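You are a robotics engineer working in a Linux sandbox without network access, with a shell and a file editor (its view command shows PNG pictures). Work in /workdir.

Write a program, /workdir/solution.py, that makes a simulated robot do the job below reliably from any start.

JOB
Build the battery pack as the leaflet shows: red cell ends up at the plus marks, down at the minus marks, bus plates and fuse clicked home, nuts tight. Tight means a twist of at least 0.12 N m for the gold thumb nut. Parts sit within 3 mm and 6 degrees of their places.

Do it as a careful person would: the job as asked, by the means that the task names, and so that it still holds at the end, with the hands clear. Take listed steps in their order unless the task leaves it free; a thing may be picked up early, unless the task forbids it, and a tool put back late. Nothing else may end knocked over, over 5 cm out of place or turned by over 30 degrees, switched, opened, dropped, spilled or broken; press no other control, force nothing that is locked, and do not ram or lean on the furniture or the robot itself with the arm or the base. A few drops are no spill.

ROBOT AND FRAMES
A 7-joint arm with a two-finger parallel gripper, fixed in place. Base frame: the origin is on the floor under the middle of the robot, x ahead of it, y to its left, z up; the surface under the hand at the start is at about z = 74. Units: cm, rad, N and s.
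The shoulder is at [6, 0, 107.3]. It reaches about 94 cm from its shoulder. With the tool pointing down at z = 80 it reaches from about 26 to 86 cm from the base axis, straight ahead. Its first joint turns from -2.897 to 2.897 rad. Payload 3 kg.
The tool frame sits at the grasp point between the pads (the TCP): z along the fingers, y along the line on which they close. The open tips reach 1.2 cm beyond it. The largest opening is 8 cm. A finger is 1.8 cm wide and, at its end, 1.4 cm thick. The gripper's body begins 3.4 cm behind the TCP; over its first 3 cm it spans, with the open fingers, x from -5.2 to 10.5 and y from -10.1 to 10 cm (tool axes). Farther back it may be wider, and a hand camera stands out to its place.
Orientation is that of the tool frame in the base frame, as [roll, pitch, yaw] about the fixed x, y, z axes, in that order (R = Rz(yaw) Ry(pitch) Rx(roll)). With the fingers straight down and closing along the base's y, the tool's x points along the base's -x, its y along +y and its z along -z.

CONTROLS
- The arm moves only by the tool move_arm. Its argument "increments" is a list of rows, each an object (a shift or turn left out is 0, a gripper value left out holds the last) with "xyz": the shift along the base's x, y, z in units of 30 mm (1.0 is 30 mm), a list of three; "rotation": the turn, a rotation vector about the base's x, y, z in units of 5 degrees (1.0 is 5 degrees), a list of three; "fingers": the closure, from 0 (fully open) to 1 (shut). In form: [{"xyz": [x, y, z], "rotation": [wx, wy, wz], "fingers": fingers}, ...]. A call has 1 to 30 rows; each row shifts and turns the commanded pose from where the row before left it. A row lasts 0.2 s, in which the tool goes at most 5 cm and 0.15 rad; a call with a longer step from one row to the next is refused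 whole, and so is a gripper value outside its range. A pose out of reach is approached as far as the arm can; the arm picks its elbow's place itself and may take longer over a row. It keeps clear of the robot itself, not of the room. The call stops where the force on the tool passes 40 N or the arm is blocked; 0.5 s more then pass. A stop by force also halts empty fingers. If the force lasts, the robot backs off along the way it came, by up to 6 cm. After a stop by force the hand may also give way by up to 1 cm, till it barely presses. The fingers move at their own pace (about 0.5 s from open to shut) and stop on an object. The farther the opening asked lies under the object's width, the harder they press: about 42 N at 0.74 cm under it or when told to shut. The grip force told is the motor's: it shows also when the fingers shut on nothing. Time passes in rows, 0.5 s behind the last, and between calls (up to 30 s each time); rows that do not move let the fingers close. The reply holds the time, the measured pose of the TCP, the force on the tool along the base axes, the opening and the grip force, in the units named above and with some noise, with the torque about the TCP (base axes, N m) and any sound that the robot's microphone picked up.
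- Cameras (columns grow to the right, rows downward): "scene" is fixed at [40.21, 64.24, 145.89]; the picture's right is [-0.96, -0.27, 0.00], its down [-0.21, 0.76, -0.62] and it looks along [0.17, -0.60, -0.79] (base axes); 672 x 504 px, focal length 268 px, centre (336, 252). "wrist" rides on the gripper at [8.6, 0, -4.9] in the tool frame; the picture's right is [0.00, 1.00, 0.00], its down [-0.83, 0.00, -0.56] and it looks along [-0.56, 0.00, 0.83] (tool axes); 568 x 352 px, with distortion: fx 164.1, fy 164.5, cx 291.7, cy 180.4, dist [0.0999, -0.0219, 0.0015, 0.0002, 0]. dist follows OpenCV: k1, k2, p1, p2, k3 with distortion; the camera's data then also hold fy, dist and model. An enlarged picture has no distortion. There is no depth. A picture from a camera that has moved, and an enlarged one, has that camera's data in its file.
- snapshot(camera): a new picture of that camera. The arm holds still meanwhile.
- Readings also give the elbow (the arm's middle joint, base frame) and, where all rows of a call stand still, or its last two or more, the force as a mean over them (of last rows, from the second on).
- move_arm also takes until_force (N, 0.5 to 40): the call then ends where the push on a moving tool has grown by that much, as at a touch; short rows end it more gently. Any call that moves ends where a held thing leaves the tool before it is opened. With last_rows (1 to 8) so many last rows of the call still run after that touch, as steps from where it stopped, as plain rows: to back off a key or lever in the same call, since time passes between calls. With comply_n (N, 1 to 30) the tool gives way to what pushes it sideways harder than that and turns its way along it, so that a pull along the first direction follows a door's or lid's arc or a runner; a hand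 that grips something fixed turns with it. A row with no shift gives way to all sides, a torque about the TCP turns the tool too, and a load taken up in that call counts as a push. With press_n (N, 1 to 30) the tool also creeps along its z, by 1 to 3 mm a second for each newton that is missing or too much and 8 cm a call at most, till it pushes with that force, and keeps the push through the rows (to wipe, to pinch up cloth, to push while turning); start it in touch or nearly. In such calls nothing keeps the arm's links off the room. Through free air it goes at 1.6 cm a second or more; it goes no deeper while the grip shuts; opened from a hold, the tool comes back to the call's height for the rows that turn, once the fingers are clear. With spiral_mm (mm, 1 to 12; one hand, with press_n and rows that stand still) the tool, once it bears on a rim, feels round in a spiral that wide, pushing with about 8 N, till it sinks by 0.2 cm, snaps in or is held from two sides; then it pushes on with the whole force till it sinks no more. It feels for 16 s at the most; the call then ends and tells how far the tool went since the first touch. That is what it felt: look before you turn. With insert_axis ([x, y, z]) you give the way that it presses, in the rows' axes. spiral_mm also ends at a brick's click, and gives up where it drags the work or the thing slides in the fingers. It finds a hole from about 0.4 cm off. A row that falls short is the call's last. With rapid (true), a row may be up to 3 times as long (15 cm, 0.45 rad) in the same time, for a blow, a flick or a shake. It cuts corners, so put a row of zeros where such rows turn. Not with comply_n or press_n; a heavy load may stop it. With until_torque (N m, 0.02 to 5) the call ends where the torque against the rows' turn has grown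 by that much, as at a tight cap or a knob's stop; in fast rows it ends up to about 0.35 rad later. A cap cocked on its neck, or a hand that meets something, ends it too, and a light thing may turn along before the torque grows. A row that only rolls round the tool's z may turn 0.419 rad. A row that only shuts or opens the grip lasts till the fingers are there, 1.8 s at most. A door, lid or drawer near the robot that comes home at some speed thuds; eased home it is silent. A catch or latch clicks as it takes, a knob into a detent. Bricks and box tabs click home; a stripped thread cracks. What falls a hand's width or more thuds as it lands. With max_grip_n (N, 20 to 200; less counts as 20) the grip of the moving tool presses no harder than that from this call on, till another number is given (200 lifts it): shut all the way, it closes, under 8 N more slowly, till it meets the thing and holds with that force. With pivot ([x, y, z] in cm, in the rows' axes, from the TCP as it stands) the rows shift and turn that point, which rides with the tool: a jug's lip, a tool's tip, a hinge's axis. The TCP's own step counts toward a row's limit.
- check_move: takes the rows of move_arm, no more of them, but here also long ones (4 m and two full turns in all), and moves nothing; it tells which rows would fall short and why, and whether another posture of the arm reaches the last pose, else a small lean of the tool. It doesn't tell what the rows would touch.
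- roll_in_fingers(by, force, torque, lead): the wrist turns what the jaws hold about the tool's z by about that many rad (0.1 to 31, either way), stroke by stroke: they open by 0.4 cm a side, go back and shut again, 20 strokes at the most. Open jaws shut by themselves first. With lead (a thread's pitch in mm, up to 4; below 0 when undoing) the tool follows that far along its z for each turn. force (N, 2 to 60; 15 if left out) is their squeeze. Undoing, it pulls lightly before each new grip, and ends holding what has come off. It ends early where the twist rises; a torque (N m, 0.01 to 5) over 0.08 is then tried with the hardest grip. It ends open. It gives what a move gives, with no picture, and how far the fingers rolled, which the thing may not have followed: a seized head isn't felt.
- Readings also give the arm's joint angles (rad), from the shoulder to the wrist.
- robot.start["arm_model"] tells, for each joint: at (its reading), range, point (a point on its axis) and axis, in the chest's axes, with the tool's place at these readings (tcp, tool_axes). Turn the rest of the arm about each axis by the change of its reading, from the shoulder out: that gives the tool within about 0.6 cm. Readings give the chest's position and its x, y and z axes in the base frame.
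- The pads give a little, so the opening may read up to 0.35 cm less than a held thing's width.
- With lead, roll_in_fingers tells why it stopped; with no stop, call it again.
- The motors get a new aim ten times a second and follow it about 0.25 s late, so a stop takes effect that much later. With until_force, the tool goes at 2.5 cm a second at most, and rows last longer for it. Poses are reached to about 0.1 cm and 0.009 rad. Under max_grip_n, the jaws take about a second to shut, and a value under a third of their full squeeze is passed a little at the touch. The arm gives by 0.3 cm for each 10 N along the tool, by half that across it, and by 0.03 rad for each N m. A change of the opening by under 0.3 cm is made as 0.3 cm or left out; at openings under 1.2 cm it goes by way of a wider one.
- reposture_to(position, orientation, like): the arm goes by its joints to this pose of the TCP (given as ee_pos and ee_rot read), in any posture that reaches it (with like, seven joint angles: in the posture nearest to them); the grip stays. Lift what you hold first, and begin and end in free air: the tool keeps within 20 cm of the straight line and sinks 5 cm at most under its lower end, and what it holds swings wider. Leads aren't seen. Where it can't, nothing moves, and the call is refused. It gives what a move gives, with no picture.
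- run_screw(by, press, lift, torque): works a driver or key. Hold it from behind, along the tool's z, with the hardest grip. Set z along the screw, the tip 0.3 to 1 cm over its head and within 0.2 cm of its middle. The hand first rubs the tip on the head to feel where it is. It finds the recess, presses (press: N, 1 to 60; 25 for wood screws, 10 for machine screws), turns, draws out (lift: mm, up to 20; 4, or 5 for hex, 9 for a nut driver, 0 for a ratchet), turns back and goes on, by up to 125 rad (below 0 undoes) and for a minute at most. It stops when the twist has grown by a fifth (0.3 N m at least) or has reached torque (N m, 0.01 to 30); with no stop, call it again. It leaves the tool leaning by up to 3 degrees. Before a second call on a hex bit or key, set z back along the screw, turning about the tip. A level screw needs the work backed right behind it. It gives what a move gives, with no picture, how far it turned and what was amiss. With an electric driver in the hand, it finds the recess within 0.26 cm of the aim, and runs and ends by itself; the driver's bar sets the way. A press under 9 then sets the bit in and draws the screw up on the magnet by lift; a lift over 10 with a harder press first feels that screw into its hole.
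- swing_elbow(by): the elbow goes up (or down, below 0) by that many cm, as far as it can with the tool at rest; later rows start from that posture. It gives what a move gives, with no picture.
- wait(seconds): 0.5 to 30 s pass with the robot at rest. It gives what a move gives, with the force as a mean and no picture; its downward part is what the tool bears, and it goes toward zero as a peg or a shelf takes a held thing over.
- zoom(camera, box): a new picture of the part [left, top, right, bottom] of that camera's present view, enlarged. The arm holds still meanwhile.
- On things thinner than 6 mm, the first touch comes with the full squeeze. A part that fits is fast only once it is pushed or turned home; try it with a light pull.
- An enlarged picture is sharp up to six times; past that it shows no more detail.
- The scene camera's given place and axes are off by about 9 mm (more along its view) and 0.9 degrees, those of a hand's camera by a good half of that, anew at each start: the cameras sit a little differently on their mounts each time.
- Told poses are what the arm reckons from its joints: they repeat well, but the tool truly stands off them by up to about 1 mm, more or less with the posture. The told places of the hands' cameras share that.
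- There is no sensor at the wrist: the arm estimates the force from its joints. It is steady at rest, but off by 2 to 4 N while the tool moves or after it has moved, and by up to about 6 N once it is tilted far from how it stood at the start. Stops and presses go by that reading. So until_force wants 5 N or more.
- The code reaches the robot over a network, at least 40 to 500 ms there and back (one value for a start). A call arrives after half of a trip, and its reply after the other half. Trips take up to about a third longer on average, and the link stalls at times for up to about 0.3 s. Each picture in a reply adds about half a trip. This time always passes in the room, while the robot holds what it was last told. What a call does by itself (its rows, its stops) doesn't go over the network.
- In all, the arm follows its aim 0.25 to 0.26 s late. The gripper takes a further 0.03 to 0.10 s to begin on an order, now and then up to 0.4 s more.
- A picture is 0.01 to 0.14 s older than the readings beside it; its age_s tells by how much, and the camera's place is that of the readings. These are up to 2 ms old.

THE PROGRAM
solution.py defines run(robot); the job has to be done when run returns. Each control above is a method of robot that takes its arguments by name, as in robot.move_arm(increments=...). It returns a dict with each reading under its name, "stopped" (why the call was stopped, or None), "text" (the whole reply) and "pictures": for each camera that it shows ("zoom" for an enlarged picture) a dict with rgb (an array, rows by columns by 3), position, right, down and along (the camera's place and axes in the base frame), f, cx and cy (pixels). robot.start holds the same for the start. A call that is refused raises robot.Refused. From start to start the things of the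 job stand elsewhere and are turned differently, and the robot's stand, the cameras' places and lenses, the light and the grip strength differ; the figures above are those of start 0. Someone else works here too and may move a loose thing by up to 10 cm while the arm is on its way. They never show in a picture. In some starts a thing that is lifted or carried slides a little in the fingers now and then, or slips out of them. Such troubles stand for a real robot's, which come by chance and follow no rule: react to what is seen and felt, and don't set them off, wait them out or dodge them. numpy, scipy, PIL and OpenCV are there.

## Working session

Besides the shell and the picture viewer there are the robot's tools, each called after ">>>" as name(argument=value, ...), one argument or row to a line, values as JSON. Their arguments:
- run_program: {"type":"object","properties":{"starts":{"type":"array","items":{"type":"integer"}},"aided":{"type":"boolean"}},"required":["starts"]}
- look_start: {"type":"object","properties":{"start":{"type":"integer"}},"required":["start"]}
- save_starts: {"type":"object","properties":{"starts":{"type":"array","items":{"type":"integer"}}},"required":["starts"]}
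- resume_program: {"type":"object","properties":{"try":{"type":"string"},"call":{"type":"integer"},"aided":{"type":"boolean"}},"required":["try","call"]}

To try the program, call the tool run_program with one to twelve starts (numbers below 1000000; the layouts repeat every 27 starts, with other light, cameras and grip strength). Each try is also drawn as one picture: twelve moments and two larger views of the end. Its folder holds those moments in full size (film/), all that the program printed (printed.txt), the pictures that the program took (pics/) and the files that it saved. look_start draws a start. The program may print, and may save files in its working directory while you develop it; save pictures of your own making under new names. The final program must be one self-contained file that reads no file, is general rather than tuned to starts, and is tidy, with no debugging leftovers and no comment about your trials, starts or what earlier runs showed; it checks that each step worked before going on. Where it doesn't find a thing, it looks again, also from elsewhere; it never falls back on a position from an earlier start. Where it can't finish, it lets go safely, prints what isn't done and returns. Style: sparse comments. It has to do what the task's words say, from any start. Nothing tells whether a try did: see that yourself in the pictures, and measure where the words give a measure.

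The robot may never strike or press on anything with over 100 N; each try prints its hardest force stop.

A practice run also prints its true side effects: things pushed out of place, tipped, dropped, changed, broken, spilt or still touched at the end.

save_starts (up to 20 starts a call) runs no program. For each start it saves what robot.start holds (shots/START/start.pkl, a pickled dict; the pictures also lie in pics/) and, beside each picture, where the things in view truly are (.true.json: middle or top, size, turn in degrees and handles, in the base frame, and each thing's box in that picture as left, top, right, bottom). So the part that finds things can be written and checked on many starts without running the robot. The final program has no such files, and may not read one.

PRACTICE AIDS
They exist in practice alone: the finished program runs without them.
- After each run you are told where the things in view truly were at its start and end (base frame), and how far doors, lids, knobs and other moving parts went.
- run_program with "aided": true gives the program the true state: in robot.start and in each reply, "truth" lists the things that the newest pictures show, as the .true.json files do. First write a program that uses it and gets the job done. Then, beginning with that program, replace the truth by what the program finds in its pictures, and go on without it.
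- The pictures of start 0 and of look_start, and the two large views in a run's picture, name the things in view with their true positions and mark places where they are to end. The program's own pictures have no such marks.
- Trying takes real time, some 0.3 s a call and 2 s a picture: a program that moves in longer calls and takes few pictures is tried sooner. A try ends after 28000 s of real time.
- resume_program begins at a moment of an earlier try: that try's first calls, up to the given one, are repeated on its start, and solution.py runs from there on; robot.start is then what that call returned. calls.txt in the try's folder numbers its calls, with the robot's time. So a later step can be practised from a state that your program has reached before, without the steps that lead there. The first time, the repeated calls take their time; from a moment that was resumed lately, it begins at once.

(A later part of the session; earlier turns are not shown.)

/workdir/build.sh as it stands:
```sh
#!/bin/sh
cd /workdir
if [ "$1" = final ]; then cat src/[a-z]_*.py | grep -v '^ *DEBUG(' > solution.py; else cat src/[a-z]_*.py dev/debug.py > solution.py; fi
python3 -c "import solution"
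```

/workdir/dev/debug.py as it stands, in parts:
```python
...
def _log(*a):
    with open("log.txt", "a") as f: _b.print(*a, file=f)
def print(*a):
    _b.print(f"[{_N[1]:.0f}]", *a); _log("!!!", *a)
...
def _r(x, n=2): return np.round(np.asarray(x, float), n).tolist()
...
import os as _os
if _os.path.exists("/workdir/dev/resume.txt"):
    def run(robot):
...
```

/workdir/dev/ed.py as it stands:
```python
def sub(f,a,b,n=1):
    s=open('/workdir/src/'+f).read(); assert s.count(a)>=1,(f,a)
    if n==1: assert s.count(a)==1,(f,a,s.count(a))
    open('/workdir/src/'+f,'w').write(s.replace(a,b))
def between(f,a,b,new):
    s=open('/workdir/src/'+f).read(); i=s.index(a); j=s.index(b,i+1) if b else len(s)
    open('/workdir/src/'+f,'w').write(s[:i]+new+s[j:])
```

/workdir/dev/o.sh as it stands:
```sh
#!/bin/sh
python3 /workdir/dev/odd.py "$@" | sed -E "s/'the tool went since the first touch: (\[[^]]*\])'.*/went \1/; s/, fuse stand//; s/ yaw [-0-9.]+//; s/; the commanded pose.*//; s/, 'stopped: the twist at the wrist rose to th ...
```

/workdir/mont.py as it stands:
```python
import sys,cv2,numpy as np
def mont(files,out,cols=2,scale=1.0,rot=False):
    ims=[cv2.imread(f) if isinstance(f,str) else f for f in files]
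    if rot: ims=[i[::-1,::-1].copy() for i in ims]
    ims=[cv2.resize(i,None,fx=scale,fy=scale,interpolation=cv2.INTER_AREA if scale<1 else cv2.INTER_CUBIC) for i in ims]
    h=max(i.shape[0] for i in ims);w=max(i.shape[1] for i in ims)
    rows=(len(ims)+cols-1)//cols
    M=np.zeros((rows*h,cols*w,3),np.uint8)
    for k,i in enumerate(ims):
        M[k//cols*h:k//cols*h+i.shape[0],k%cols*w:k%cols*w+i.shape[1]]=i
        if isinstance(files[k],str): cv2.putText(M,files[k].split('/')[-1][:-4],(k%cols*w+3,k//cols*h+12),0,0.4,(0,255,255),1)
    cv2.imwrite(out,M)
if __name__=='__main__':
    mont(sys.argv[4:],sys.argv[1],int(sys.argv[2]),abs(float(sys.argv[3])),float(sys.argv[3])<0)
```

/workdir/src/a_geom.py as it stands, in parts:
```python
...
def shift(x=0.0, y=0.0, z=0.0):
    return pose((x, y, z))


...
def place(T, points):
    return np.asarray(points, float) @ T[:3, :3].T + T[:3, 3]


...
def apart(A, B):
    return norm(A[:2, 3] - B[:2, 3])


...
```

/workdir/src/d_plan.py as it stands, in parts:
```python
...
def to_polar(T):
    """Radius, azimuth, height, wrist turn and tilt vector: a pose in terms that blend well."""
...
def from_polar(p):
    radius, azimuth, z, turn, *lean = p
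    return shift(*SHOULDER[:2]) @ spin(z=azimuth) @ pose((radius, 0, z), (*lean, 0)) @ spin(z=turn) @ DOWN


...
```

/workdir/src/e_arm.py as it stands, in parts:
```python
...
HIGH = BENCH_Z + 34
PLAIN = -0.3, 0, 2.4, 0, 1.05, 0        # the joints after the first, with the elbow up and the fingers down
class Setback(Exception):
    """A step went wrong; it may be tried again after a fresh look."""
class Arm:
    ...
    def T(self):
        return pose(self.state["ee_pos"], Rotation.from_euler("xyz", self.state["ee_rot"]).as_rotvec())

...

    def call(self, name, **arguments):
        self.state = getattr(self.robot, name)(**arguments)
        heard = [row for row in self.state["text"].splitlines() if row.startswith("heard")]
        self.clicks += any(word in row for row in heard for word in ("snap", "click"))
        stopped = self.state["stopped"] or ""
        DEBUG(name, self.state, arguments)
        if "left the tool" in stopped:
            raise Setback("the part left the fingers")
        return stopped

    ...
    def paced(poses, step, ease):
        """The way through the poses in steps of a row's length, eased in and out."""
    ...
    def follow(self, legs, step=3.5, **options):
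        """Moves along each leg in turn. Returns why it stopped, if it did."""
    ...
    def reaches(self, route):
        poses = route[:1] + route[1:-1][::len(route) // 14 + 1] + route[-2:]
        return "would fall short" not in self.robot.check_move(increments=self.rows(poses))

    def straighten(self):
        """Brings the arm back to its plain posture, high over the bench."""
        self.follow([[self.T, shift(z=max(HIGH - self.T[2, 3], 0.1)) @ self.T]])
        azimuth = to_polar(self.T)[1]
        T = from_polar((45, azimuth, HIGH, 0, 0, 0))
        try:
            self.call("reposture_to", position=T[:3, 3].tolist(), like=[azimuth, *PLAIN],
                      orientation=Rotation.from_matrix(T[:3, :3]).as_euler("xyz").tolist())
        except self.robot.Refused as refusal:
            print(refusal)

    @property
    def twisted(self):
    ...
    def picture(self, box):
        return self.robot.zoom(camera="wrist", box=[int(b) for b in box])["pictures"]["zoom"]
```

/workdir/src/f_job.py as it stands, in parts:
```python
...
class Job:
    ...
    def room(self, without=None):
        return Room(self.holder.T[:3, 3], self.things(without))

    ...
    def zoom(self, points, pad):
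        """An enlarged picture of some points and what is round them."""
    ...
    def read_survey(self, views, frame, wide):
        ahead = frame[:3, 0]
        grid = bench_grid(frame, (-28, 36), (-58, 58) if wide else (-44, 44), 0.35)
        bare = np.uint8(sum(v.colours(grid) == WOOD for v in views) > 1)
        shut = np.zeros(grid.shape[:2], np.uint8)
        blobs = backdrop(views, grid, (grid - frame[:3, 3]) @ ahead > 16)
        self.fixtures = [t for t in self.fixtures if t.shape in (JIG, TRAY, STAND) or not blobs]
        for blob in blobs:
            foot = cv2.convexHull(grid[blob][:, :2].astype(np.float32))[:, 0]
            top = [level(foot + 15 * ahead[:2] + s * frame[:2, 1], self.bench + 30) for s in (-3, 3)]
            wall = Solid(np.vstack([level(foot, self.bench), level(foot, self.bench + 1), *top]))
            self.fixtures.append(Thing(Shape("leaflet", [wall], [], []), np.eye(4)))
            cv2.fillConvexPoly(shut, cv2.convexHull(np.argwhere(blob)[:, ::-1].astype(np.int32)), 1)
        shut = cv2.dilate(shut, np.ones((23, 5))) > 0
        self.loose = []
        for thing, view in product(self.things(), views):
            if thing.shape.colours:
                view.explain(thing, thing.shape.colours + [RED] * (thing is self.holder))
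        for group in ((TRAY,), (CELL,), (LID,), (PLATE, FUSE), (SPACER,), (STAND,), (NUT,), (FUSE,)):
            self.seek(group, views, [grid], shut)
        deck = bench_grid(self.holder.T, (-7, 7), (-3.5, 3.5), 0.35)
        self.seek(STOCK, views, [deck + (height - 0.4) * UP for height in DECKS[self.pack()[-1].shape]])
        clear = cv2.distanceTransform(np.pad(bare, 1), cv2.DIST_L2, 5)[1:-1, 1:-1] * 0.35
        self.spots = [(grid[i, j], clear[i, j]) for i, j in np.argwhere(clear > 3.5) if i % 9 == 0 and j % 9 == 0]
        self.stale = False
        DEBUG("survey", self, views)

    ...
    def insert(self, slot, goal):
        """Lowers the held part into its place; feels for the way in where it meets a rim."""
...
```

View /tmp/m.png

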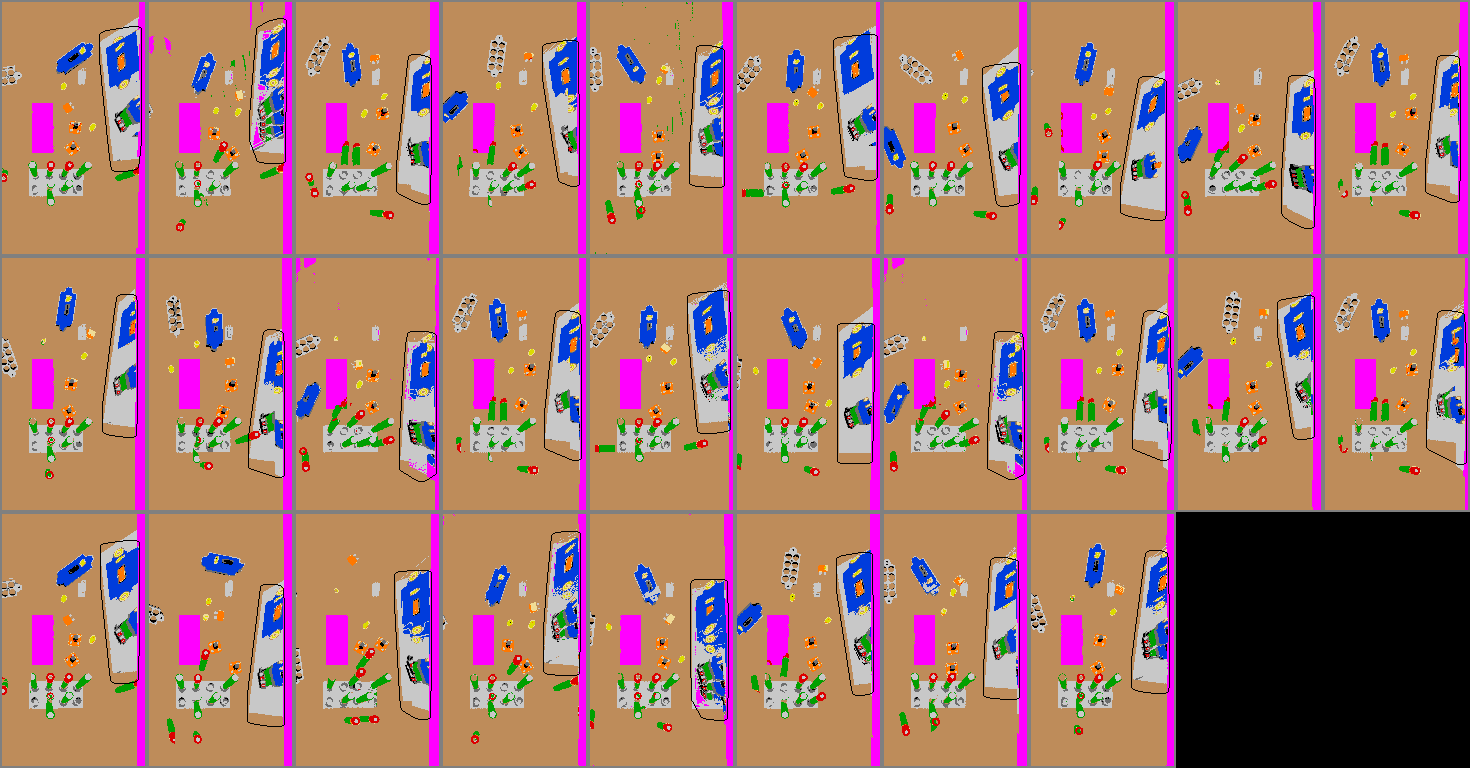

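```bash
cd /workdir && python3 - <<'E'
import sys; sys.path.insert(0,'dev')
from ed import *
sub('f_job.py','np.ones((23, 5))','np.ones((7, 5))')
E
./build.sh; (python3 dev/t_sup.py 016 017 018 > /tmp/a.txt 2>&1 &  python3 dev/t_sup.py 019 020 > /tmp/b.txt 2>&1; wait); cat /tmp/a.txt /tmp/b.txt | sed 's/np.float64//g; s/false.*//'
```

```text
016_start0 26s miss {} far [] low [] 
016_start5 25s miss {} far [] low [] 
016_start8 23s miss {} far [] low [] 
016_start9 23s miss {} far [] low [] 
017_start10 25s miss {} far [] low [] 
017_start13 27s miss {} far [] low [] 
017_start29 25s miss {} far [] low [] 
017_start30 22s miss {} far [('nut', [46.3, 50.8, 74.6])] low [] 
017_start6 27s miss {} far [] low [] 
017_start8 26s miss {} far [] low [] 
018_start11 28s miss {} far [] low [] 
018_start12 30s miss {} far [] low [] 
018_start33 32s miss {} far [] low [] 
018_start35 27s miss {} far [] low [] 
018_start40 31s miss {} far [] low [] 
018_start7 25s miss {} far [] low [] 
019_start33 29s miss {} far [] low [] 
019_start35 26s miss {} far [] low [] 
019_start36 24s miss {} far [] low [] 
019_start62 24s miss {} far [] low [] 
020_start27 24s miss {} far [] low [] 
020_start28 25s miss {} far [] low [] 
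020_start31 24s miss {} far [] low [] 
020_start32 25s miss {} far [] low [] 
020_start34 23s miss {} far [] low [] 
020_start36 25s miss {} far [] low [] 
020_start37 25s miss {} far [] low [] 
020_start38 28s miss {} far [] low [] 
```

>>> run_program(
  starts=[39,54,55,57,64,65],
)

```text
start 39: the program ran to its end; ended at 1547 s after 796 calls; force stops 0; side effects: none; picture: runs/022_start39/film.png
truly, at the start (base frame, cm): lithium cell middle [18.0, 74.9, 77.5], turned 73.0 degrees; lithium cell middle [24.5, 65.1, 77.9], turned 135.0 degrees; lithium cell middle [21.1, 68.4, 77.9], turned 135.0 degrees; lithium cell middle [21.1, 61.7, 77.9], turned 135.0 degrees; lithium cell middle [32.5, 77.8, 77.5], turned 175.0 degrees; lithium cell middle [27.9, 68.4, 77.9], turned 135.0 degrees; lithium cell middle [24.5, 71.8, 77.9], turned 135.0 degrees; lithium cell middle [31.3, 71.8, 77.9], turned 135.0 degrees; grey cell spacer middle [47.8, 31.3, 75.0], turned 127.0 degrees; blue pack lid middle [53.4, 44.6, 75.7], turned -47.0 degrees; copper bus plate middle [36.0, 66.9, 74.6], turned -31.0 degrees; copper bus plate middle [44.5, 62.4, 74.6], turned -51.0 degrees; gold thumb nut middle [34.1, 42.9, 74.6], turned -123.0 degrees; gold thumb nut middle [45.9, 44.0, 74.6], turned -40.0 degrees; orange fuse middle [49.5, 56.6, 74.4], turned 33.0 degrees; cell holder middle [34.6, 51.6, 79.4], turned -45.0 degrees
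truly, at the end (base frame, cm): lithium cell middle [34.7, 49.8, 78.4], turned 28.0 degrees; lithium cell middle [31.1, 53.3, 78.4], turned 12.0 degrees; lithium cell middle [32.9, 51.6, 78.4], turned 120.0 degrees; lithium cell middle [36.4, 48.0, 78.4], turned 176.0 degrees; grey cell spacer middle [34.7, 51.5, 81.6], turned 135.0 degrees; blue pack lid middle [34.7, 51.5, 83.5], turned -45.0 degrees; gold thumb nut middle [30.3, 55.9, 84.1], turned -105.0 degrees; gold thumb nut middle [39.0, 47.2, 84.1], turned -124.0 degrees; orange fuse middle [33.9, 52.3, 85.3], turned -45.0 degrees; cell holder middle [34.6, 51.6, 79.4], turned -45.0 degrees; battery pack leaflet middle [53.3, 79.4, 87.3], turned -37.0 degrees
[364] red-down cell at (-1.25, -1.25): the part left the fingers
[467] red-down cell at (-1.25, -1.25): the part left the fingers
[1546] The pack is built.

start 54: the program ran to its end; ended at 1179 s after 571 calls; force stops 0; side effects: none; picture: runs/022_start54/film.png
truly, at the start (base frame, cm): lithium cell middle [42.9, 27.5, 77.5], turned -176.0 degrees; lithium cell middle [58.3, 28.7, 77.9], turned 90.0 degrees; lithium cell middle [58.3, 33.5, 77.9], turned 90.0 degrees; lithium cell middle [53.5, 28.7, 77.9], turned 90.0 degrees; lithium cell middle [82.4, 29.7, 77.5], turned 132.0 degrees; lithium cell middle [63.1, 28.7, 77.9], turned 90.0 degrees; lithium cell middle [63.1, 33.5, 77.9], turned 90.0 degrees; lithium cell middle [67.9, 28.7, 77.9], turned 90.0 degrees; grey cell spacer middle [41.5, -5.9, 75.0], turned 172.0 degrees; blue pack lid middle [66.7, -11.7, 75.7], turned -36.0 degrees; copper bus plate middle [66.4, 19.2, 74.6], turned -126.0 degrees; copper bus plate middle [67.3, 12.0, 74.6], turned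 -83.0 degrees; gold thumb nut middle [63.3, -1.9, 74.6], turned -164.0 degrees; gold thumb nut middle [73.1, 12.5, 74.6], turned 178.0 degrees; orange fuse middle [65.1, 5.0, 74.4], turned -124.0 degrees; cell holder middle [56.0, 12.0, 79.4], turned -90.0 degrees
truly, at the end (base frame, cm): lithium cell middle [54.7, 10.7, 78.4], turned 147.0 degrees; lithium cell middle [54.6, 15.7, 78.4], turned 56.0 degrees; lithium cell middle [54.7, 8.2, 78.4], turned 105.0 degrees; lithium cell middle [54.7, 13.2, 78.4], turned 75.0 degrees; grey cell spacer middle [55.9, 11.9, 81.6], turned -90.0 degrees; blue pack lid middle [55.9, 12.0, 83.5], turned -90.0 degrees; gold thumb nut middle [56.0, 5.8, 84.1], turned -162.0 degrees; gold thumb nut middle [55.9, 18.2, 84.1], turned 170.0 degrees; orange fuse middle [55.9, 13.0, 85.3], turned -90.0 degrees; cell holder middle [56.0, 12.0, 79.4], turned -90.0 degrees; battery pack leaflet middle [87.6, 2.1, 87.3], turned -96.0 degrees
[1179] The pack is built.

start 55: the program ran to its end; ended at 1111 s after 542 calls; force stops 0; side effects: none; picture: runs/022_start55/film.png
truly, at the start (base frame, cm): lithium cell middle [49.0, 35.4, 77.5], turned -12.0 degrees; lithium cell middle [58.3, 23.7, 77.9], turned 90.0 degrees; lithium cell middle [58.3, 28.5, 77.9], turned 90.0 degrees; lithium cell middle [53.5, 23.7, 77.9], turned 90.0 degrees; lithium cell middle [58.3, 39.8, 77.5], turned 49.0 degrees; lithium cell middle [60.4, 17.0, 77.5], turned 157.0 degrees; lithium cell middle [63.1, 28.5, 77.9], turned 90.0 degrees; lithium cell middle [67.9, 23.7, 77.9], turned 90.0 degrees; grey cell spacer middle [40.3, -3.5, 75.0], turned 19.0 degrees; blue pack lid middle [67.1, -18.7, 75.7], turned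 -169.0 degrees; copper bus plate middle [71.9, 16.8, 74.6], turned -99.0 degrees; copper bus plate middle [64.9, 9.6, 74.6], turned -106.0 degrees; gold thumb nut middle [62.6, -5.9, 74.6], turned -175.0 degrees; orange fuse middle [66.1, -1.3, 74.4], turned 99.0 degrees
truly, at the end (base frame, cm): lithium cell middle [54.8, 10.7, 78.4], turned 55.0 degrees; lithium cell middle [54.7, 5.7, 78.4], turned 3.0 degrees; lithium cell middle [54.7, 3.2, 78.4], turned 99.0 degrees; lithium cell middle [54.8, 8.2, 78.4], turned 88.0 degrees; grey cell spacer middle [56.0, 6.9, 81.6], turned 89.0 degrees; blue pack lid middle [56.0, 6.9, 83.5], turned -91.0 degrees; gold thumb nut middle [56.1, 13.2, 84.1], turned -116.0 degrees; gold thumb nut middle [55.9, 0.8, 84.1], turned 92.0 degrees; orange fuse middle [56.0, 7.9, 85.3], turned -91.0 degrees; cell holder middle [56.0, 7.0, 79.4], turned -91.0 degrees; battery pack leaflet middle [88.4, 12.7, 87.3], turned -83.0 degrees
[1111] The pack is built.

start 57: the program ran to its end; ended at 1149 s after 579 calls; force stops 0; side effects: none; picture: runs/022_start57/film.png
truly, at the start (base frame, cm): lithium cell middle [14.1, 54.3, 77.5], turned 97.0 degrees; lithium cell middle [32.6, 41.4, 77.5], turned 122.0 degrees; lithium cell middle [24.6, 64.9, 77.9], turned 135.0 degrees; lithium cell middle [24.6, 58.1, 77.9], turned 135.0 degrees; lithium cell middle [13.3, 69.0, 77.5], turned 101.0 degrees; lithium cell middle [31.4, 64.9, 77.9], turned 135.0 degrees; lithium cell middle [28.0, 68.3, 77.9], turned 135.0 degrees; lithium cell middle [34.8, 68.3, 77.9], turned 135.0 degrees; grey cell spacer middle [39.1, 18.7, 75.0], turned -119.0 degrees; blue pack lid middle [56.9, 36.2, 75.7], turned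 -32.0 degrees; copper bus plate middle [39.0, 63.1, 74.6], turned 43.0 degrees; copper bus plate middle [44.2, 58.3, 74.6], turned -75.0 degrees; gold thumb nut middle [46.3, 50.9, 74.6], turned 129.0 degrees; orange fuse middle [56.6, 48.1, 74.4], turned -125.0 degrees
truly, at the end (base frame, cm): lithium cell middle [38.2, 46.3, 78.4], turned 41.0 degrees; lithium cell middle [34.7, 49.9, 78.4], turned 12.0 degrees; lithium cell middle [39.9, 44.5, 78.4], turned 145.0 degrees; lithium cell middle [36.4, 48.1, 78.4], turned 134.0 degrees; grey cell spacer middle [38.2, 48.0, 81.6], turned -46.0 degrees; blue pack lid middle [38.3, 48.1, 83.5], turned -46.0 degrees; gold thumb nut middle [33.9, 52.5, 84.1], turned -45.0 degrees; gold thumb nut middle [42.5, 43.6, 84.1], turned 21.0 degrees; orange fuse middle [37.6, 48.8, 85.3], turned -46.0 degrees; cell holder middle [38.2, 48.1, 79.4], turned -46.0 degrees; battery pack leaflet middle [54.1, 74.5, 87.3], turned -35.0 degrees
[1149] The pack is built.

start 64: the program ran to its end; ended at 1277 s after 694 calls; force stops 0; side effects: none; picture: runs/022_start64/film.png
truly, at the start (base frame, cm): lithium cell middle [21.3, 61.1, 77.5], turned 36.0 degrees; lithium cell middle [35.1, 61.5, 77.9], turned 135.0 degrees; lithium cell middle [31.7, 64.9, 77.9], turned 135.0 degrees; lithium cell middle [31.7, 58.1, 77.9], turned 135.0 degrees; lithium cell middle [27.4, 70.2, 77.5], turned -15.0 degrees; lithium cell middle [38.5, 64.9, 77.9], turned 135.0 degrees; lithium cell middle [35.1, 68.3, 77.9], turned 135.0 degrees; lithium cell middle [41.9, 68.3, 77.9], turned 135.0 degrees; grey cell spacer middle [50.7, 24.7, 75.0], turned -48.0 degrees; blue pack lid middle [60.7, 32.9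, 75.7], turned 102.0 degrees; copper bus plate middle [44.8, 62.0, 74.6], turned 129.0 degrees; copper bus plate middle [50.1, 57.1, 74.6], turned 40.0 degrees; gold thumb nut middle [56.4, 46.1, 74.6], turned 15.0 degrees; gold thumb nut middle [63.5, 43.7, 74.6], turned 131.0 degrees; orange fuse middle [68.5, 42.1, 74.6], turned -94.0 degrees; cell holder middle [45.3, 48.1, 79.4], turned -45.0 degrees
truly, at the end (base frame, cm): lithium cell middle [45.3, 46.3, 78.4], turned -75.0 degrees; lithium cell middle [41.7, 49.8, 78.4], turned 105.0 degrees; lithium cell middle [47.0, 44.5, 78.4], turned 165.0 degrees; lithium cell middle [43.5, 48.0, 78.4], turned 121.0 degrees; grey cell spacer middle [45.2, 48.1, 81.6], turned -46.0 degrees; blue pack lid middle [45.2, 48.1, 83.5], turned -46.0 degrees; gold thumb nut middle [40.9, 52.5, 84.1], turned -145.0 degrees; gold thumb nut middle [49.6, 43.6, 84.1], turned 130.0 degrees; orange fuse middle [44.5, 48.8, 85.3], turned -46.0 degrees; cell holder middle [45.3, 48.1, 79.4], turned -46.0 degrees; battery pack leaflet middle [70.3, 67.8, 87.3], turned -41.0 degrees
[473] spacer: the spacer is no longer where it was seen
[550] spacer: the part left the fingers
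[1277] The pack is built.

start 65: the program ran to its end; ended at 1420 s after 714 calls; force stops 0; side effects: none; picture: runs/022_start65/film.png
truly, at the start (base frame, cm): lithium cell middle [38.2, 39.8, 77.5], turned 146.0 degrees; lithium cell middle [58.3, 33.7, 77.9], turned 90.0 degrees; lithium cell middle [58.3, 38.5, 77.9], turned 90.0 degrees; lithium cell middle [53.5, 33.7, 77.9], turned 90.0 degrees; lithium cell middle [57.9, 47.7, 77.5], turned 104.0 degrees; lithium cell middle [63.1, 33.7, 77.9], turned 90.0 degrees; lithium cell middle [63.1, 38.5, 77.9], turned 90.0 degrees; lithium cell middle [67.9, 33.7, 77.9], turned 90.0 degrees; grey cell spacer middle [43.3, 6.7, 75.0], turned 71.0 degrees; blue pack lid middle [63.8, -8.3, 75.7], turned -82.0 degrees; copper bus plate middle [65.1, 26.8, 74.6], turned -120.0 degrees; copper bus plate middle [65.9, 17.2, 74.6], turned -169.0 degrees; gold thumb nut middle [56.3, 2.0, 74.6], turned -77.0 degrees; gold thumb nut middle [70.2, 7.7, 74.6], turned -76.0 degrees; orange fuse middle [72.6, -0.6, 74.5], turned -156.0 degrees; cell holder middle [56.0, 17.0, 79.4], turned -90.0 degrees
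truly, at the end (base frame, cm): lithium cell middle [54.7, 15.7, 78.4], turned 30.0 degrees; lithium cell middle [54.7, 20.7, 78.4], turned 56.0 degrees; lithium cell middle [54.7, 13.2, 78.4], turned 106.0 degrees; lithium cell middle [54.7, 18.2, 78.4], turned 78.0 degrees; grey cell spacer middle [55.9, 16.9, 81.6], turned 90.0 degrees; blue pack lid middle [55.9, 17.0, 83.5], turned -90.0 degrees; gold thumb nut middle [56.0, 10.8, 84.1], turned -112.0 degrees; gold thumb nut middle [56.0, 23.2, 84.1], turned -85.0 degrees; orange fuse middle [55.9, 18.1, 85.3], turned -90.0 degrees; cell holder middle [56.0, 17.0, 79.4], turned -90.0 degrees; battery pack leaflet middle [89.1, 11.3, 87.3], turned -83.0 degrees
[391] red-down cell at (-1.25, -1.25): the part left the fingers
[1259] fuse: the fuse is no longer where it was seen
[1419] The pack is built.
```

```bash
cd /workdir; dev/o.sh 022_start39 022_start54 022_start55 022_start57 022_start64 022_start65; grep -A25 "slot 14" runs/022_start65/log.txt | cut -c1-200
```

```text
== 022_start39
[87] survey d001 [jig, leaflet, tray] cell:8 lid:1 bus plate:2 fuse:1 spacer:1 nut:2
   [364] z 91.01 w 0.0 F [1.0, -2.8, -2.2] ['stopped in row 6: the held thing left the tool
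!!! red-down cell at (-1.25, -1.25): the part left the fingers
[371] part d030 [-0.41, 0.04, -0.04] sup 0.54 tilt 170.9 False
[424] survey d033 [jig, tray, leaflet] cell:3 lid:1 bus plate:2 fuse:1 spacer:1 nut:2
   [467] z 92.02 w 0.0 F [-0.1, -0.4, -0.9] ['heard: thud', 'stopped in row 14: the held thing left the tool
!!! red-down cell at (-1.25, -1.25): the part left the fingers
[474] part d037 [-0.43, 0.03, -0.04] sup 0.46 tilt 171.2 False
[548] survey d040 [jig, tray, leaflet] cell:3 lid:1 bus plate:2 fuse:1 spacer:1 nut:2
[658] near d050 cell [6.82, 57.27, 75.01] tilt 90.0 d [-0.03, -0.33, 0.0] sup 0.58 col 0.00
   [1245] z 85.17 w 2.55 F [-0.5, -1.9, 0.7] ['fingers rolled: 3.648', 'strokes: 5' TIGHT]
[1477] plan cost 3.3/7.0 w 2.86 open 4.2 [50.2, 55.5, 75.8] turn -109 lean 40 -> [34.8, 53.2, 87.0] turn 163 lean -50
[1501] held d104 d [0.07, 0.03, 0.06] [-0.3, 0.0, 0.3] sup 0.60
!!! The pack is built.
== 022_start54
[82] survey d001 [jig, leaflet, tray] cell:8 lid:1 bus plate:2 fuse:1 spacer:1 nut:2
   [871] z 84.92 w 2.68 F [0.8, -0.1, 0.3] ['fingers rolled: 3.176', 'strokes: 4' TIGHT]
[1095] plan cost 1.3/5.7 w 2.86 open 4.2 [64.2, 5.6, 75.4] turn 139 lean -10 -> [53.1, -18.4, 75.4] turn 111 lean -10
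[1101] near d073 fuse [65.31, 4.85, 74.45] tilt 90.0 d [-0.02, 0.01, 0.0] sup 0.53 col 1.00
[1106] held d074 d [-0.05, 0.01, 0.01] [-0.0, -0.0, -0.1] sup 0.63
!!! The pack is built.
== 022_start55
[88] survey d001 [jig, leaflet, tray] cell:8 lid:1 bus plate:2 fuse:1 spacer:1 nut:2
   [1043] z 85.0 w 2.58 F [-0.9, 1.8, 0.2] ['fingers rolled: 3.264', 'strokes: 6' TIGHT]
!!! The pack is built.
== 022_start57
[89] survey d001 [jig, leaflet, tray] cell:8 lid:1 bus plate:2 fuse:1 spacer:1 nut:2
[314] near d023 cell [24.65, 58.06, 77.98] tilt 179.5 d [-0.01, 0.04, 0.0] sup 0.68 col 1.00
[503] blocked 2.53
   [512] z 82.02 w 5.2 F [2.6, 0.2, -0.1] [went [-0.23, 0.05, 0.01]
   [1037] z 85.11 w 2.57 F [0.0, 0.1, 0.2] ['fingers rolled: 1.065', 'strokes: 2' TIGHT]
[1059] near d073 fuse [56.91, 47.86, 74.47] tilt 90.0 d [-0.06, 0.07, 0.0] sup 0.66 col 1.00
[1064] held d074 d [-0.14, 0.05, 0.0] [0.0, 0.0, -1.3] sup 0.64
!!! The pack is built.
== 022_start64
[79] survey d001 [jig, leaflet, tray] cell:8 lid:1 bus plate:2 fuse:1 spacer:1 nut:2
[116] plan cost 19.2/24.7 w 3.3 open 4.6 [68.6, 42.2, 75.3] turn 53 lean -0 -> [32.0, 39.5, 75.3] turn -12 lean -0
[120] near d003 fuse [68.96, 42.16, 74.45] tilt 90.0 d [0.01, 0.02, 0.0] sup 0.52 col 1.00
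[124] held d004 d [0.15, -0.02, -0.28] [1.9, -4.1, 0.8] sup 0.79
[468] near d048 spacer [50.68, 24.71, 74.01] tilt 0.0 d [0.0, 0.0, 0.0] sup 0.00 col 0.00
[473] relook d049 spacer [51.32, 23.77, 74.01] tilt 0.0 d [0.64, -0.94, 0.0] sup 0.00 col 0.00
!!! spacer: the spacer is no longer where it was seen
[516] survey d050 [jig, tray, leaflet] lid:1 bus plate:2 fuse:1 spacer:1 nut:2
   [550] z 87.27 w 0.0 F [2.5, -0.8, 0.5] ['stopped in row 8: the held thing left the tool
!!! spacer: the part left the fingers
[558] part d054 [-0.01, 0.01, 0.13] sup 0.47 tilt 0.2 False
[563] part d055 [0.01, -0.02, 2.24] sup 0.36 tilt 1.5 True
[625] survey d057 [jig, tray, leaflet] lid:1 bus plate:2 fuse:1 spacer:1 nut:2
[666] held d061 d [0.0, -0.04, 0.42] [-0.1, 0.1, -0.0] sup 0.99
   [1005] z 84.88 w 2.58 F [3.0, -0.1, 1.4] ['fingers rolled: 3.805', 'strokes: 4' TIGHT]
[1234] plan cost 3.5/6.1 w 2.86 open 4.2 [31.2, 40.4, 75.8] turn 76 lean 52 -> [45.5, 49.7, 86.6] turn 172 lean -38
!!! The pack is built.
== 022_start65
[85] survey d001 [jig, leaflet, tray] cell:8 lid:1 bus plate:2 fuse:1 spacer:1 nut:2
[122] plan cost 20.1/24.5 w 3.3 open 4.6 [72.7, -0.6, 75.5] turn 25 lean 10 -> [50.0, -11.3, 75.5] turn 14 lean 10
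[127] near d003 fuse [72.96, -0.97, 74.49] tilt 90.0 d [0.06, 0.01, 0.0] sup 0.66 col 1.00
[132] held d004 d [0.05, -0.07, -0.29] [0.0, 5.9, -0.0] sup 0.74
[299] near d023 cell [57.94, 47.69, 77.55] tilt 0.0 d [0.02, 0.02, 0.0] sup 0.69 col 1.00
   [391] z 83.24 w 0.0 F [-1.0, 0.4, -2.4] ['stopped in row 6: the held thing left the tool
!!! red-down cell at (-1.25, -1.25): the part left the fingers
[436] survey d034 [jig, tray, leaflet] cell:3 lid:1 bus plate:2 fuse:1 spacer:1 nut:2
[512] near d041 cell [58.35, 38.51, 77.95] tilt 180.0 d [0.09, 0.08, 0.0] sup 0.68 col 1.00
[620] blocked 2.51
   [629] z 82.4 w 5.2 F [2.7, 1.3, -2.6] [went [-0.36, 0.12, 0.11]
   [965] z 84.99 w 2.56 F [-1.7, 0.7, -1.5] ['fingers rolled: 2.391', 'strokes: 4' TIGHT]
[1252] near d081 fuse [50.03, -11.76, 74.49] tilt 90.0 d [0.0, 0.0, 0.0] sup 0.00 col 0.00
[1259] relook d082 fuse [50.03, -11.76, 74.49] tilt 90.0 d [0.0, 0.0, 0.0] sup 0.00 col 0.00
!!! fuse: the fuse is no longer where it was seen
[1304] survey d083 [jig, tray, leaflet] fuse:1
[1320] near d085 fuse [54.8, -3.07, 74.49] tilt 90.0 d [-0.02, 0.01, 0.0] sup 0.58 col 1.00
[1325] held d086 d [0.01, 0.04, -0.0] [-0.0, -0.0, 0.9] sup 0.64
[1391] part d093 [-0.07, 0.01, 0.53] sup 0.55 tilt 2.1 True
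!!! The pack is built.
[1238] slot 14 fuse [0.6, 0.1, -0.3, 2.3, 0.1, 0.7, 0.3] t 1237.9
[1246] relook d080 fuse [50.03, -11.76, 74.49] yaw 90.2 tilt 90.0 d [-0.01, 0.09, 0.0] sup 0.85 col 0.78
[1246] plan cost 2.2/4.8 w 2.86 open 4.2 [50.0, -10.1, 75.6] turn 103 lean 40 -> [57.1, 17.9, 87.1] turn 161 lean -50
[1252] near d081 fuse [50.03, -11.76, 74.49] yaw 90.2 tilt 90.0 d [0.0, 0.0, 0.0] sup 0.00 col 0.00
[1259] relook d082 fuse [50.03, -11.76, 74.49] yaw 90.2 tilt 90.0 d [0.0, 0.0, 0.0] sup 0.00 col 0.00
!!! fuse: the fuse is no longer where it was seen
[1304] survey d083 holder [55.92, 16.94, 74.05] yaw -89.9 tilt 0.0 mount [0.66, 0.65, 0.31] ['jig', 'tray', 'fuse stand', 'leaflet'] ['fuse[54.8, -2.8, 74.5]t90']
[1315] relook d084 fuse [54.83, -3.08, 74.49] yaw 89.5 tilt 90.0 d [0.02, 0.09, 0.0] sup 0.83 col 0.86
[1315] plan cost 0.8/4.8 w 2.86 open 4.2 [54.8, -1.7, 75.4] turn 92 lean -0 -> [62.6, -13.5, 75.4] turn 104 lean -0
[1320] near d085 fuse [54.8, -3.07, 74.49] yaw 88.8 tilt 90.0 d [-0.02, 0.01, 0.0] sup 0.58 col 1.00
[1325] held d086 d [0.01, 0.04, -0.0] [-0.0, -0.0, 0.9] sup 0.64
[1331] held d087 d [-0.02, -0.0, -0.0] [-0.0, -0.0, 0.2] sup 0.70
   [1341] z 75.37 w 2.84 F [0.9, 2.6, -0.9] ['touch']
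[1344] near d088 fuse [62.65, -14.88, 74.49] yaw 90.4 tilt 90.0 d [0.02, -0.04, 0.0] sup 0.59 col 1.00
[1349] relook d089 fuse [62.65, -14.92, 74.49] yaw 90.4 tilt 90.0 d [0.01, -0.07, 0.0] sup 0.73 col 0.51
[1349] plan cost 2.4/4.8 w 2.86 open 4.2 [62.6, -13.2, 75.6] turn 103 lean 47 -> [57.0, 17.9, 87.1] turn 161 lean -43
[1356] near d090 fuse [62.66, -14.86, 74.49] yaw 90.1 tilt 90.0 d [0.01, 0.05, 0.0] sup 0.81 col 1.00
[1361] held d091 d [-0.02, -0.02, -0.02] [0.0, -0.0, -0.0] sup 0.70
[1368] held d092 d [-0.02, 0.06, -0.02] [-0.2, 0.0, 0.2] sup 0.93
[1378] in 0.65
[1391] pack d [0.01, 0.01, 0.0] 0.12 sup 0.89
[1391] part d093 [-0.07, 0.01, 0.53] sup 0.55 tilt 2.1 True
[1396] pack d [0.02, 0.01, 0.0] -0.07 sup 0.90
[1396] part d094 [-0.01, 0.08, 0.62] sup 0.98 tilt 1.1 True
   [1412] z 88.17 w 0.0 F [0.3, 0.6, 1.6] ['heard: snap', 'touch']
[1412] pressed home -0.03
```

```bash
cd /workdir && for d in runs/01[3-9]* runs/02*; do [ -f $d/printed.txt ] && { r=$(tail -1 $d/printed.txt | cut -c1-40); s=$(grep -E "left the fingers|turned too far|not properly" $d/printed.txt | sed -E 's/^\[[0-9]+\] //; s/ at \(.*\)//; s/: .*//' | tr '\n' ',' ); [ -n "$s" ] && echo "${d#runs/} $s -> $r"; }; done; cat runs/01[6-9]*/printed.txt runs/02*/printed.txt | sed -E 's/^\[[0-9]+\] //; s/ at \(.*\)//; s/red-(up|down) //; s/ [12]:/:/' | sort | uniq -c | sort -rn | cut -c1-120 | head -40
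```

```text
013_start1 red-down cell, -> [982] Not done: red-down cell at (-1.25,
015_start1 bus plate 2, -> [1246] The pack is built.
016_start0 red-down cell,red-down cell,red-down cell, -> [1613] The pack is built.
016_start9 the cell has turned too far in the fingers,red-down cell, -> [1284] The pack is built.
018_start35 the part left the fingers,the part left the fingers,red-up cell,red-up cell, -> [1243] Not done: red-up cell at (1.25, 1
019_start35 bus plate 1,fuse, -> [1612] The pack is built.
019_start36 lid,lid, -> [2037] Not done: fuse
020_start27 red-up cell, -> [1935] Not done: red-up cell at (1.25, -
020_start36 the part left the fingers,bus plate 1,bus plate 2, -> [1493] The pack is built.
022_start39 red-down cell,red-down cell, -> [1546] The pack is built.
022_start64 spacer, -> [1277] The pack is built.
022_start65 red-down cell, -> [1419] The pack is built.
     29 The pack is built.
     26 bus plate: it does not go home
     17 cell: no way to take hold of a cell
     10 cell: the part left the fingers
     10 bus plate: no way to take hold of a bus plate
      7 fuse: no way to take hold of a fuse
      3 the part left the fingers
      3 bus plate: the part left the fingers
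      3 bus plate: the bus plate is no longer where it was seen
      3 Not done: cell; spacer; bus plate 1; bus plate 2; lid; nut 1; nut 2; fuse
      2 the arm fell short
      2 spacer: the spacer is no longer where it was seen
      2 lid: the part left the fingers
      2 fuse: the fuse is no longer where it was seen
      2 fuse: the fingers did not close on the fuse
      2 fuse: it is not in its place
      1 the cell is not between the fingers
      1 the cell has turned too far in the fingers
      1 spacer: the part left the fingers
      1 spacer: no way to take hold of a spacer
      1 something is in the way of the cell
      1 nut: the nut is no longer where it was seen
      1 lid: the lid is no longer where it was seen
      1 fuse: the part left the fingers
      1 fuse: the arm fell short
      1 fuse: no fuse in sight
      1 fuse: can't make out the fuse in the fingers
      1 cell: the fingers met something above the cell
      1 cell: the cell is no longer where it was seen
      1 cell: something is in the way of the cell
      1 []
      1 Not done: fuse
      1 Not done: bus plate 2; lid; nut 1; nut 2; fuse
```

```bash
cd /workdir && cat >> dev/debug.py <<'E'

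if _os.path.exists("/workdir/dev/drop.txt"):
    _cfg = eval(open("/workdir/dev/drop.txt").read())
    _rng = np.random.default_rng(_cfg.pop("seed"))
    _travel = Job.travel
    def _dropping(self, goal, room=None):
        if self.held and _cfg.get(self.held[0].name, 0) > 0 and apart(self.arm.T, goal) > 4:
            _cfg[self.held[0].name] -= 1
            arm = self.arm
            route = self.route(arm.T, goal, room or self.room(), self.held)
            rows = [row for leg in (route[:2], route[1:-1]) for row in arm.rows(arm.paced(leg, 3.0, True))]
            k = min(int(_rng.uniform(0.25, 1.0) * len(rows)), len(rows) - 1)
            rows[k]["fingers"] = float(max(1 - (arm.opening + 1.0) / 8, 0))
            rows = rows[:k + 3]
            for i in range(0, len(rows), 30):
                arm.state = arm.robot.move_arm(increments=rows[i:i + 30])
            arm.state = arm.robot.move_arm(increments=[{"fingers": 1.0}])
            _log("DROP", self.held[0].name, _r(place(inv(self.holder.T), arm.T[:3, 3]), 1))
            raise Setback("the part left the fingers")
        return _travel(self, goal, room)
    Job.travel = _dropping
E
python3 - <<'E'
import sys; sys.path.insert(0,'/workdir/dev')
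from ed import *
sub('e_arm.py','''    def call(self, name, **arguments):
        self.state = getattr(self.robot, name)(**arguments)
''','''    def ask(self, name, **arguments):
        try:
            return getattr(self.robot, name)(**arguments)
        except self.robot.Refused as refusal:
            raise Setback(refusal) from None

    def call(self, name, **arguments):
        self.state = self.ask(name, **arguments)
''')
sub('e_arm.py','''self.robot.check_move(increments=self.rows(poses))''','''self.ask("check_move", increments=self.rows(poses))''')
sub('e_arm.py','''        try:
            self.call("reposture_to", position=T[:3, 3].tolist(), like=[azimuth, *PLAIN],
                      orientation=Rotation.from_matrix(T[:3, :3]).as_euler("xyz").tolist())
        except self.robot.Refused as refusal:
            print(refusal)
''','''        self.call("reposture_to", position=T[:3, 3].tolist(), like=[azimuth, *PLAIN],
                  orientation=Rotation.from_matrix(T[:3, :3]).as_euler("xyz").tolist())
''')
sub('e_arm.py','''self.robot.zoom(camera="wrist", box''','''self.ask("zoom", camera="wrist", box''')
E
grep -n "straighten" src/*.py; cat > dev/rs.sh <<'E'
#!/bin/sh
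# rs.sh RUN SLOT : sets up a resume, prints the call number
echo /workdir/runs/$1/state$2.pkl > /workdir/dev/resume.txt
t=$(grep -E "^\[[0-9]+\] slot $2 " /workdir/runs/$1/log.txt | sed 's/.* t //')
awk -v t=$t '$2<=t+0.05{n=$1} END{print n}' /workdir/runs/$1/calls.txt
E
chmod +x dev/rs.sh; dev/rs.sh 022_start55 8
```

```text
src/e_arm.py:90:    def straighten(self):
src/f_job.py:98:            self.arm.straighten()
src/f_job.py:158:                arm.straighten()
src/f_job.py:219:            self.arm.straighten()
src/f_job.py:439:            arm.straighten()
296
```

```bash
cd /workdir && python3 - <<'E'
import sys; sys.path.insert(0,'/workdir/dev')
from ed import *
between('e_arm.py','''        self.follow([[self.T, shift(z=max(HIGH''','''    @property
    def twisted''','''        azimuth = to_polar(self.T)[1]
        T = from_polar((45, azimuth, HIGH, 0, 0, 0))
        with suppress(Setback):
            self.follow([[self.T, shift(z=max(HIGH - self.T[2, 3], 0.1)) @ self.T]])
            self.call("reposture_to", position=T[:3, 3].tolist(), like=[azimuth, *PLAIN],
                      orientation=Rotation.from_matrix(T[:3, :3]).as_euler("xyz").tolist())

''')
E
./build.sh; echo '{"seed":1,"spacer":1,"bus plate":2,"lid":1,"nut":2,"fuse":1}' > dev/drop.txt; dev/rs.sh 022_start55 8
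```

```text
296
```

>>> resume_program(
  try="022_start55",
  call=296,
)

```text
start 55: the program ran to its end; ended at 1122 s after 502 calls; force stops 0; side effects: none; picture: runs/023_start55/film.png
truly, at the start (base frame, cm): lithium cell middle [49.0, 35.4, 77.5], turned -12.0 degrees; lithium cell middle [58.3, 23.7, 77.9], turned 90.0 degrees; lithium cell middle [58.3, 28.5, 77.9], turned 90.0 degrees; lithium cell middle [53.5, 23.7, 77.9], turned 90.0 degrees; lithium cell middle [58.3, 39.8, 77.5], turned 49.0 degrees; lithium cell middle [60.4, 17.0, 77.5], turned 157.0 degrees; lithium cell middle [63.1, 28.5, 77.9], turned 90.0 degrees; lithium cell middle [67.9, 23.7, 77.9], turned 90.0 degrees; grey cell spacer middle [40.3, -3.5, 75.0], turned 19.0 degrees; blue pack lid middle [67.1, -18.7, 75.7], turned -169.0 degrees; copper bus plate middle [71.9, 16.8, 74.6], turned -99.0 degrees; copper bus plate middle [64.9, 9.6, 74.6], turned -106.0 degrees; gold thumb nut middle [62.6, -5.9, 74.6], turned -175.0 degrees; orange fuse middle [66.1, -1.3, 74.4], turned 99.0 degrees
truly, at the end (base frame, cm): lithium cell middle [54.7, 5.9, 78.4], turned 4.0 degrees; lithium cell middle [54.7, 3.3, 78.4], turned 99.0 degrees; grey cell spacer middle [56.0, 7.1, 81.6], turned 90.0 degrees; blue pack lid middle [67.1, -18.7, 75.7], turned -169.0 degrees; copper bus plate middle [71.9, 16.8, 74.6], turned -99.0 degrees; copper bus plate middle [56.7, 9.5, 83.0], turned 101.0 degrees; orange fuse middle [66.1, -1.3, 74.4], turned 99.0 degrees; black lead plug middle [50.6, 61.3, 74.5], turned -90.0 degrees
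[444] spacer: the part left the fingers
[584] bus plate 1: the part left the fingers
[648] bus plate 1: no way to take hold of a bus plate
[724] bus plate 1: no way to take hold of a bus plate
[782] bus plate 1: no way to take hold of a bus plate
[837] bus plate 1: no way to take hold of a bus plate
[911] bus plate 1: no way to take hold of a bus plate
[974] bus plate 1: no way to take hold of a bus plate
[1028] bus plate 1: no way to take hold of a bus plate
[1101] bus plate 1: no way to take hold of a bus plate
[1122] ['bus plate 1', 'bus plate 2', 'lid', 'nut 1', 'nut 2', 'fuse']
```

```bash
cd /workdir && cat > dev/dr.sh <<'E'
#!/bin/sh
# condensed view of a drop test
grep -E "^DROP|^!!!|survey|plan " /workdir/runs/$1/log.txt | sed -E "s/holder.*\] \[/[/; s/ yaw [-0-9.]+//; s/\[[-0-9., ]+\] turn [-0-9]+ //g" | grep -v "left the fingers" | cut -c1-${2:-170}
E
chmod +x dev/dr.sh; ls -d runs/023*; dev/dr.sh 023_start55
```

```text
runs/023_start55
[434] plan cost 0.7/1.6 w 5.27 open 6.6 lean 10 -> lean 10
DROP spacer [4.7, -5.3, 13.4]
[506] survey d007 ['lid[66.9, -18.9, 75.7]t0', 'bus plate[64.8, 9.4, 74.6]t0', 'bus plate[71.8, 16.6, 74.6]t0', 'fuse[66.0, -1.4, 74.4]t90', 'spacer[46.1, 0.3, 74.9]t0', 
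[529] plan cost 0.8/1.7 w 5.27 open 6.6 lean 10 -> lean 10
[575] plan cost 1.1/1.8 w 1.48 open 2.8 lean -0 -> lean -0
DROP bus plate [-2.4, 0.1, 11.3]
[648] survey d019 ['lid[66.9, -18.9, 75.7]t0', 'bus plate[71.8, 16.6, 74.6]t0', 'fuse[66.0, -1.4, 74.4]t90', 'bus plate[57.4, 6.3, 75.0]t0', 'nut[62.5, -6.0, 74.6]t0', 'n
!!! bus plate 1: no way to take hold of a bus plate
[724] survey d020 ['lid[67.0, -18.9, 75.7]t0', 'bus plate[71.8, 16.6, 74.6]t0', 'fuse[66.0, -1.4, 74.4]t90', 'bus plate[57.1, 7.7, 75.0]t0', 'nut[62.5, -6.0, 74.6]t0', 'n
!!! bus plate 1: no way to take hold of a bus plate
[782] survey d021 ['lid[66.9, -18.9, 75.7]t0', 'bus plate[71.8, 16.6, 74.6]t0', 'fuse[66.0, -1.4, 74.4]t90', 'bus plate[57.5, 6.3, 75.0]t0', 'nut[62.5, -6.0, 74.6]t0', 'n
!!! bus plate 1: no way to take hold of a bus plate
[837] survey d022 ['lid[66.9, -18.9, 75.7]t0', 'bus plate[71.8, 16.6, 74.6]t0', 'fuse[66.0, -1.4, 74.4]t90', 'bus plate[57.4, 6.5, 75.0]t0', 'nut[62.5, -6.0, 74.6]t0', 'n
!!! bus plate 1: no way to take hold of a bus plate
[911] survey d023 ['lid[67.0, -18.9, 75.7]t0', 'bus plate[71.8, 16.6, 74.6]t0', 'fuse[66.1, -1.4, 74.4]t90', 'bus plate[57.1, 7.8, 75.0]t0', 'nut[62.5, -6.0, 74.6]t0', 'n
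!!! bus plate 1: no way to take hold of a bus plate
[974] survey d024 ['lid[66.9, -18.9, 75.7]t0', 'bus plate[71.8, 16.6, 74.6]t0', 'fuse[66.0, -1.4, 74.4]t90', 'bus plate[57.4, 6.3, 75.0]t0', 'nut[62.5, -6.0, 74.6]t0', 'n
!!! bus plate 1: no way to take hold of a bus plate
[1028] survey d025 ['lid[66.9, -18.9, 75.7]t0', 'bus plate[71.8, 16.6, 74.6]t0', 'fuse[66.0, -1.4, 74.4]t90', 'bus plate[57.5, 6.5, 75.0]t0', 'nut[62.5, -6.0, 74.6]t0', '
!!! bus plate 1: no way to take hold of a bus plate
[1101] survey d026 ['lid[67.0, -18.9, 75.7]t0', 'bus plate[71.8, 16.6, 74.6]t0', 'fuse[66.1, -1.4, 74.4]t90', 'bus plate[57.1, 7.6, 75.0]t0', 'nut[62.5, -6.0, 74.6]t0', '
!!! bus plate 1: no way to take hold of a bus plate
!!! ['bus plate 1', 'bus plate 2', 'lid', 'nut 1', 'nut 2', 'fuse']
```

```bash
cd /workdir && ls runs/023_start55/*.jpg | sed -n 14,20p; python3 -c "
import cv2
im=cv2.imread('runs/023_start55/d019_survey.jpg'); h,w=im.shape[0]//3,im.shape[1]//4
t=[im[r*h:(r+1)*h,c*w:(c+1)*w] for r,c in ((1,1),(1,2),(2,1),(2,2))]
import numpy as np
cv2.imwrite('/tmp/a.png',np.vstack([np.hstack(t[:2]),np.hstack(t[2:])]))"; python3 mont.py /tmp/m.png 2 0.7 /tmp/a.png runs/023_start55/d01[6-8]_part.jpg
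```

```text
runs/023_start55/d014_near.jpg
runs/023_start55/d015_held.jpg
runs/023_start55/d016_part.jpg
runs/023_start55/d017_part.jpg
runs/023_start55/d018_part.jpg
runs/023_start55/d019_survey.jpg
runs/023_start55/d020_survey.jpg
```

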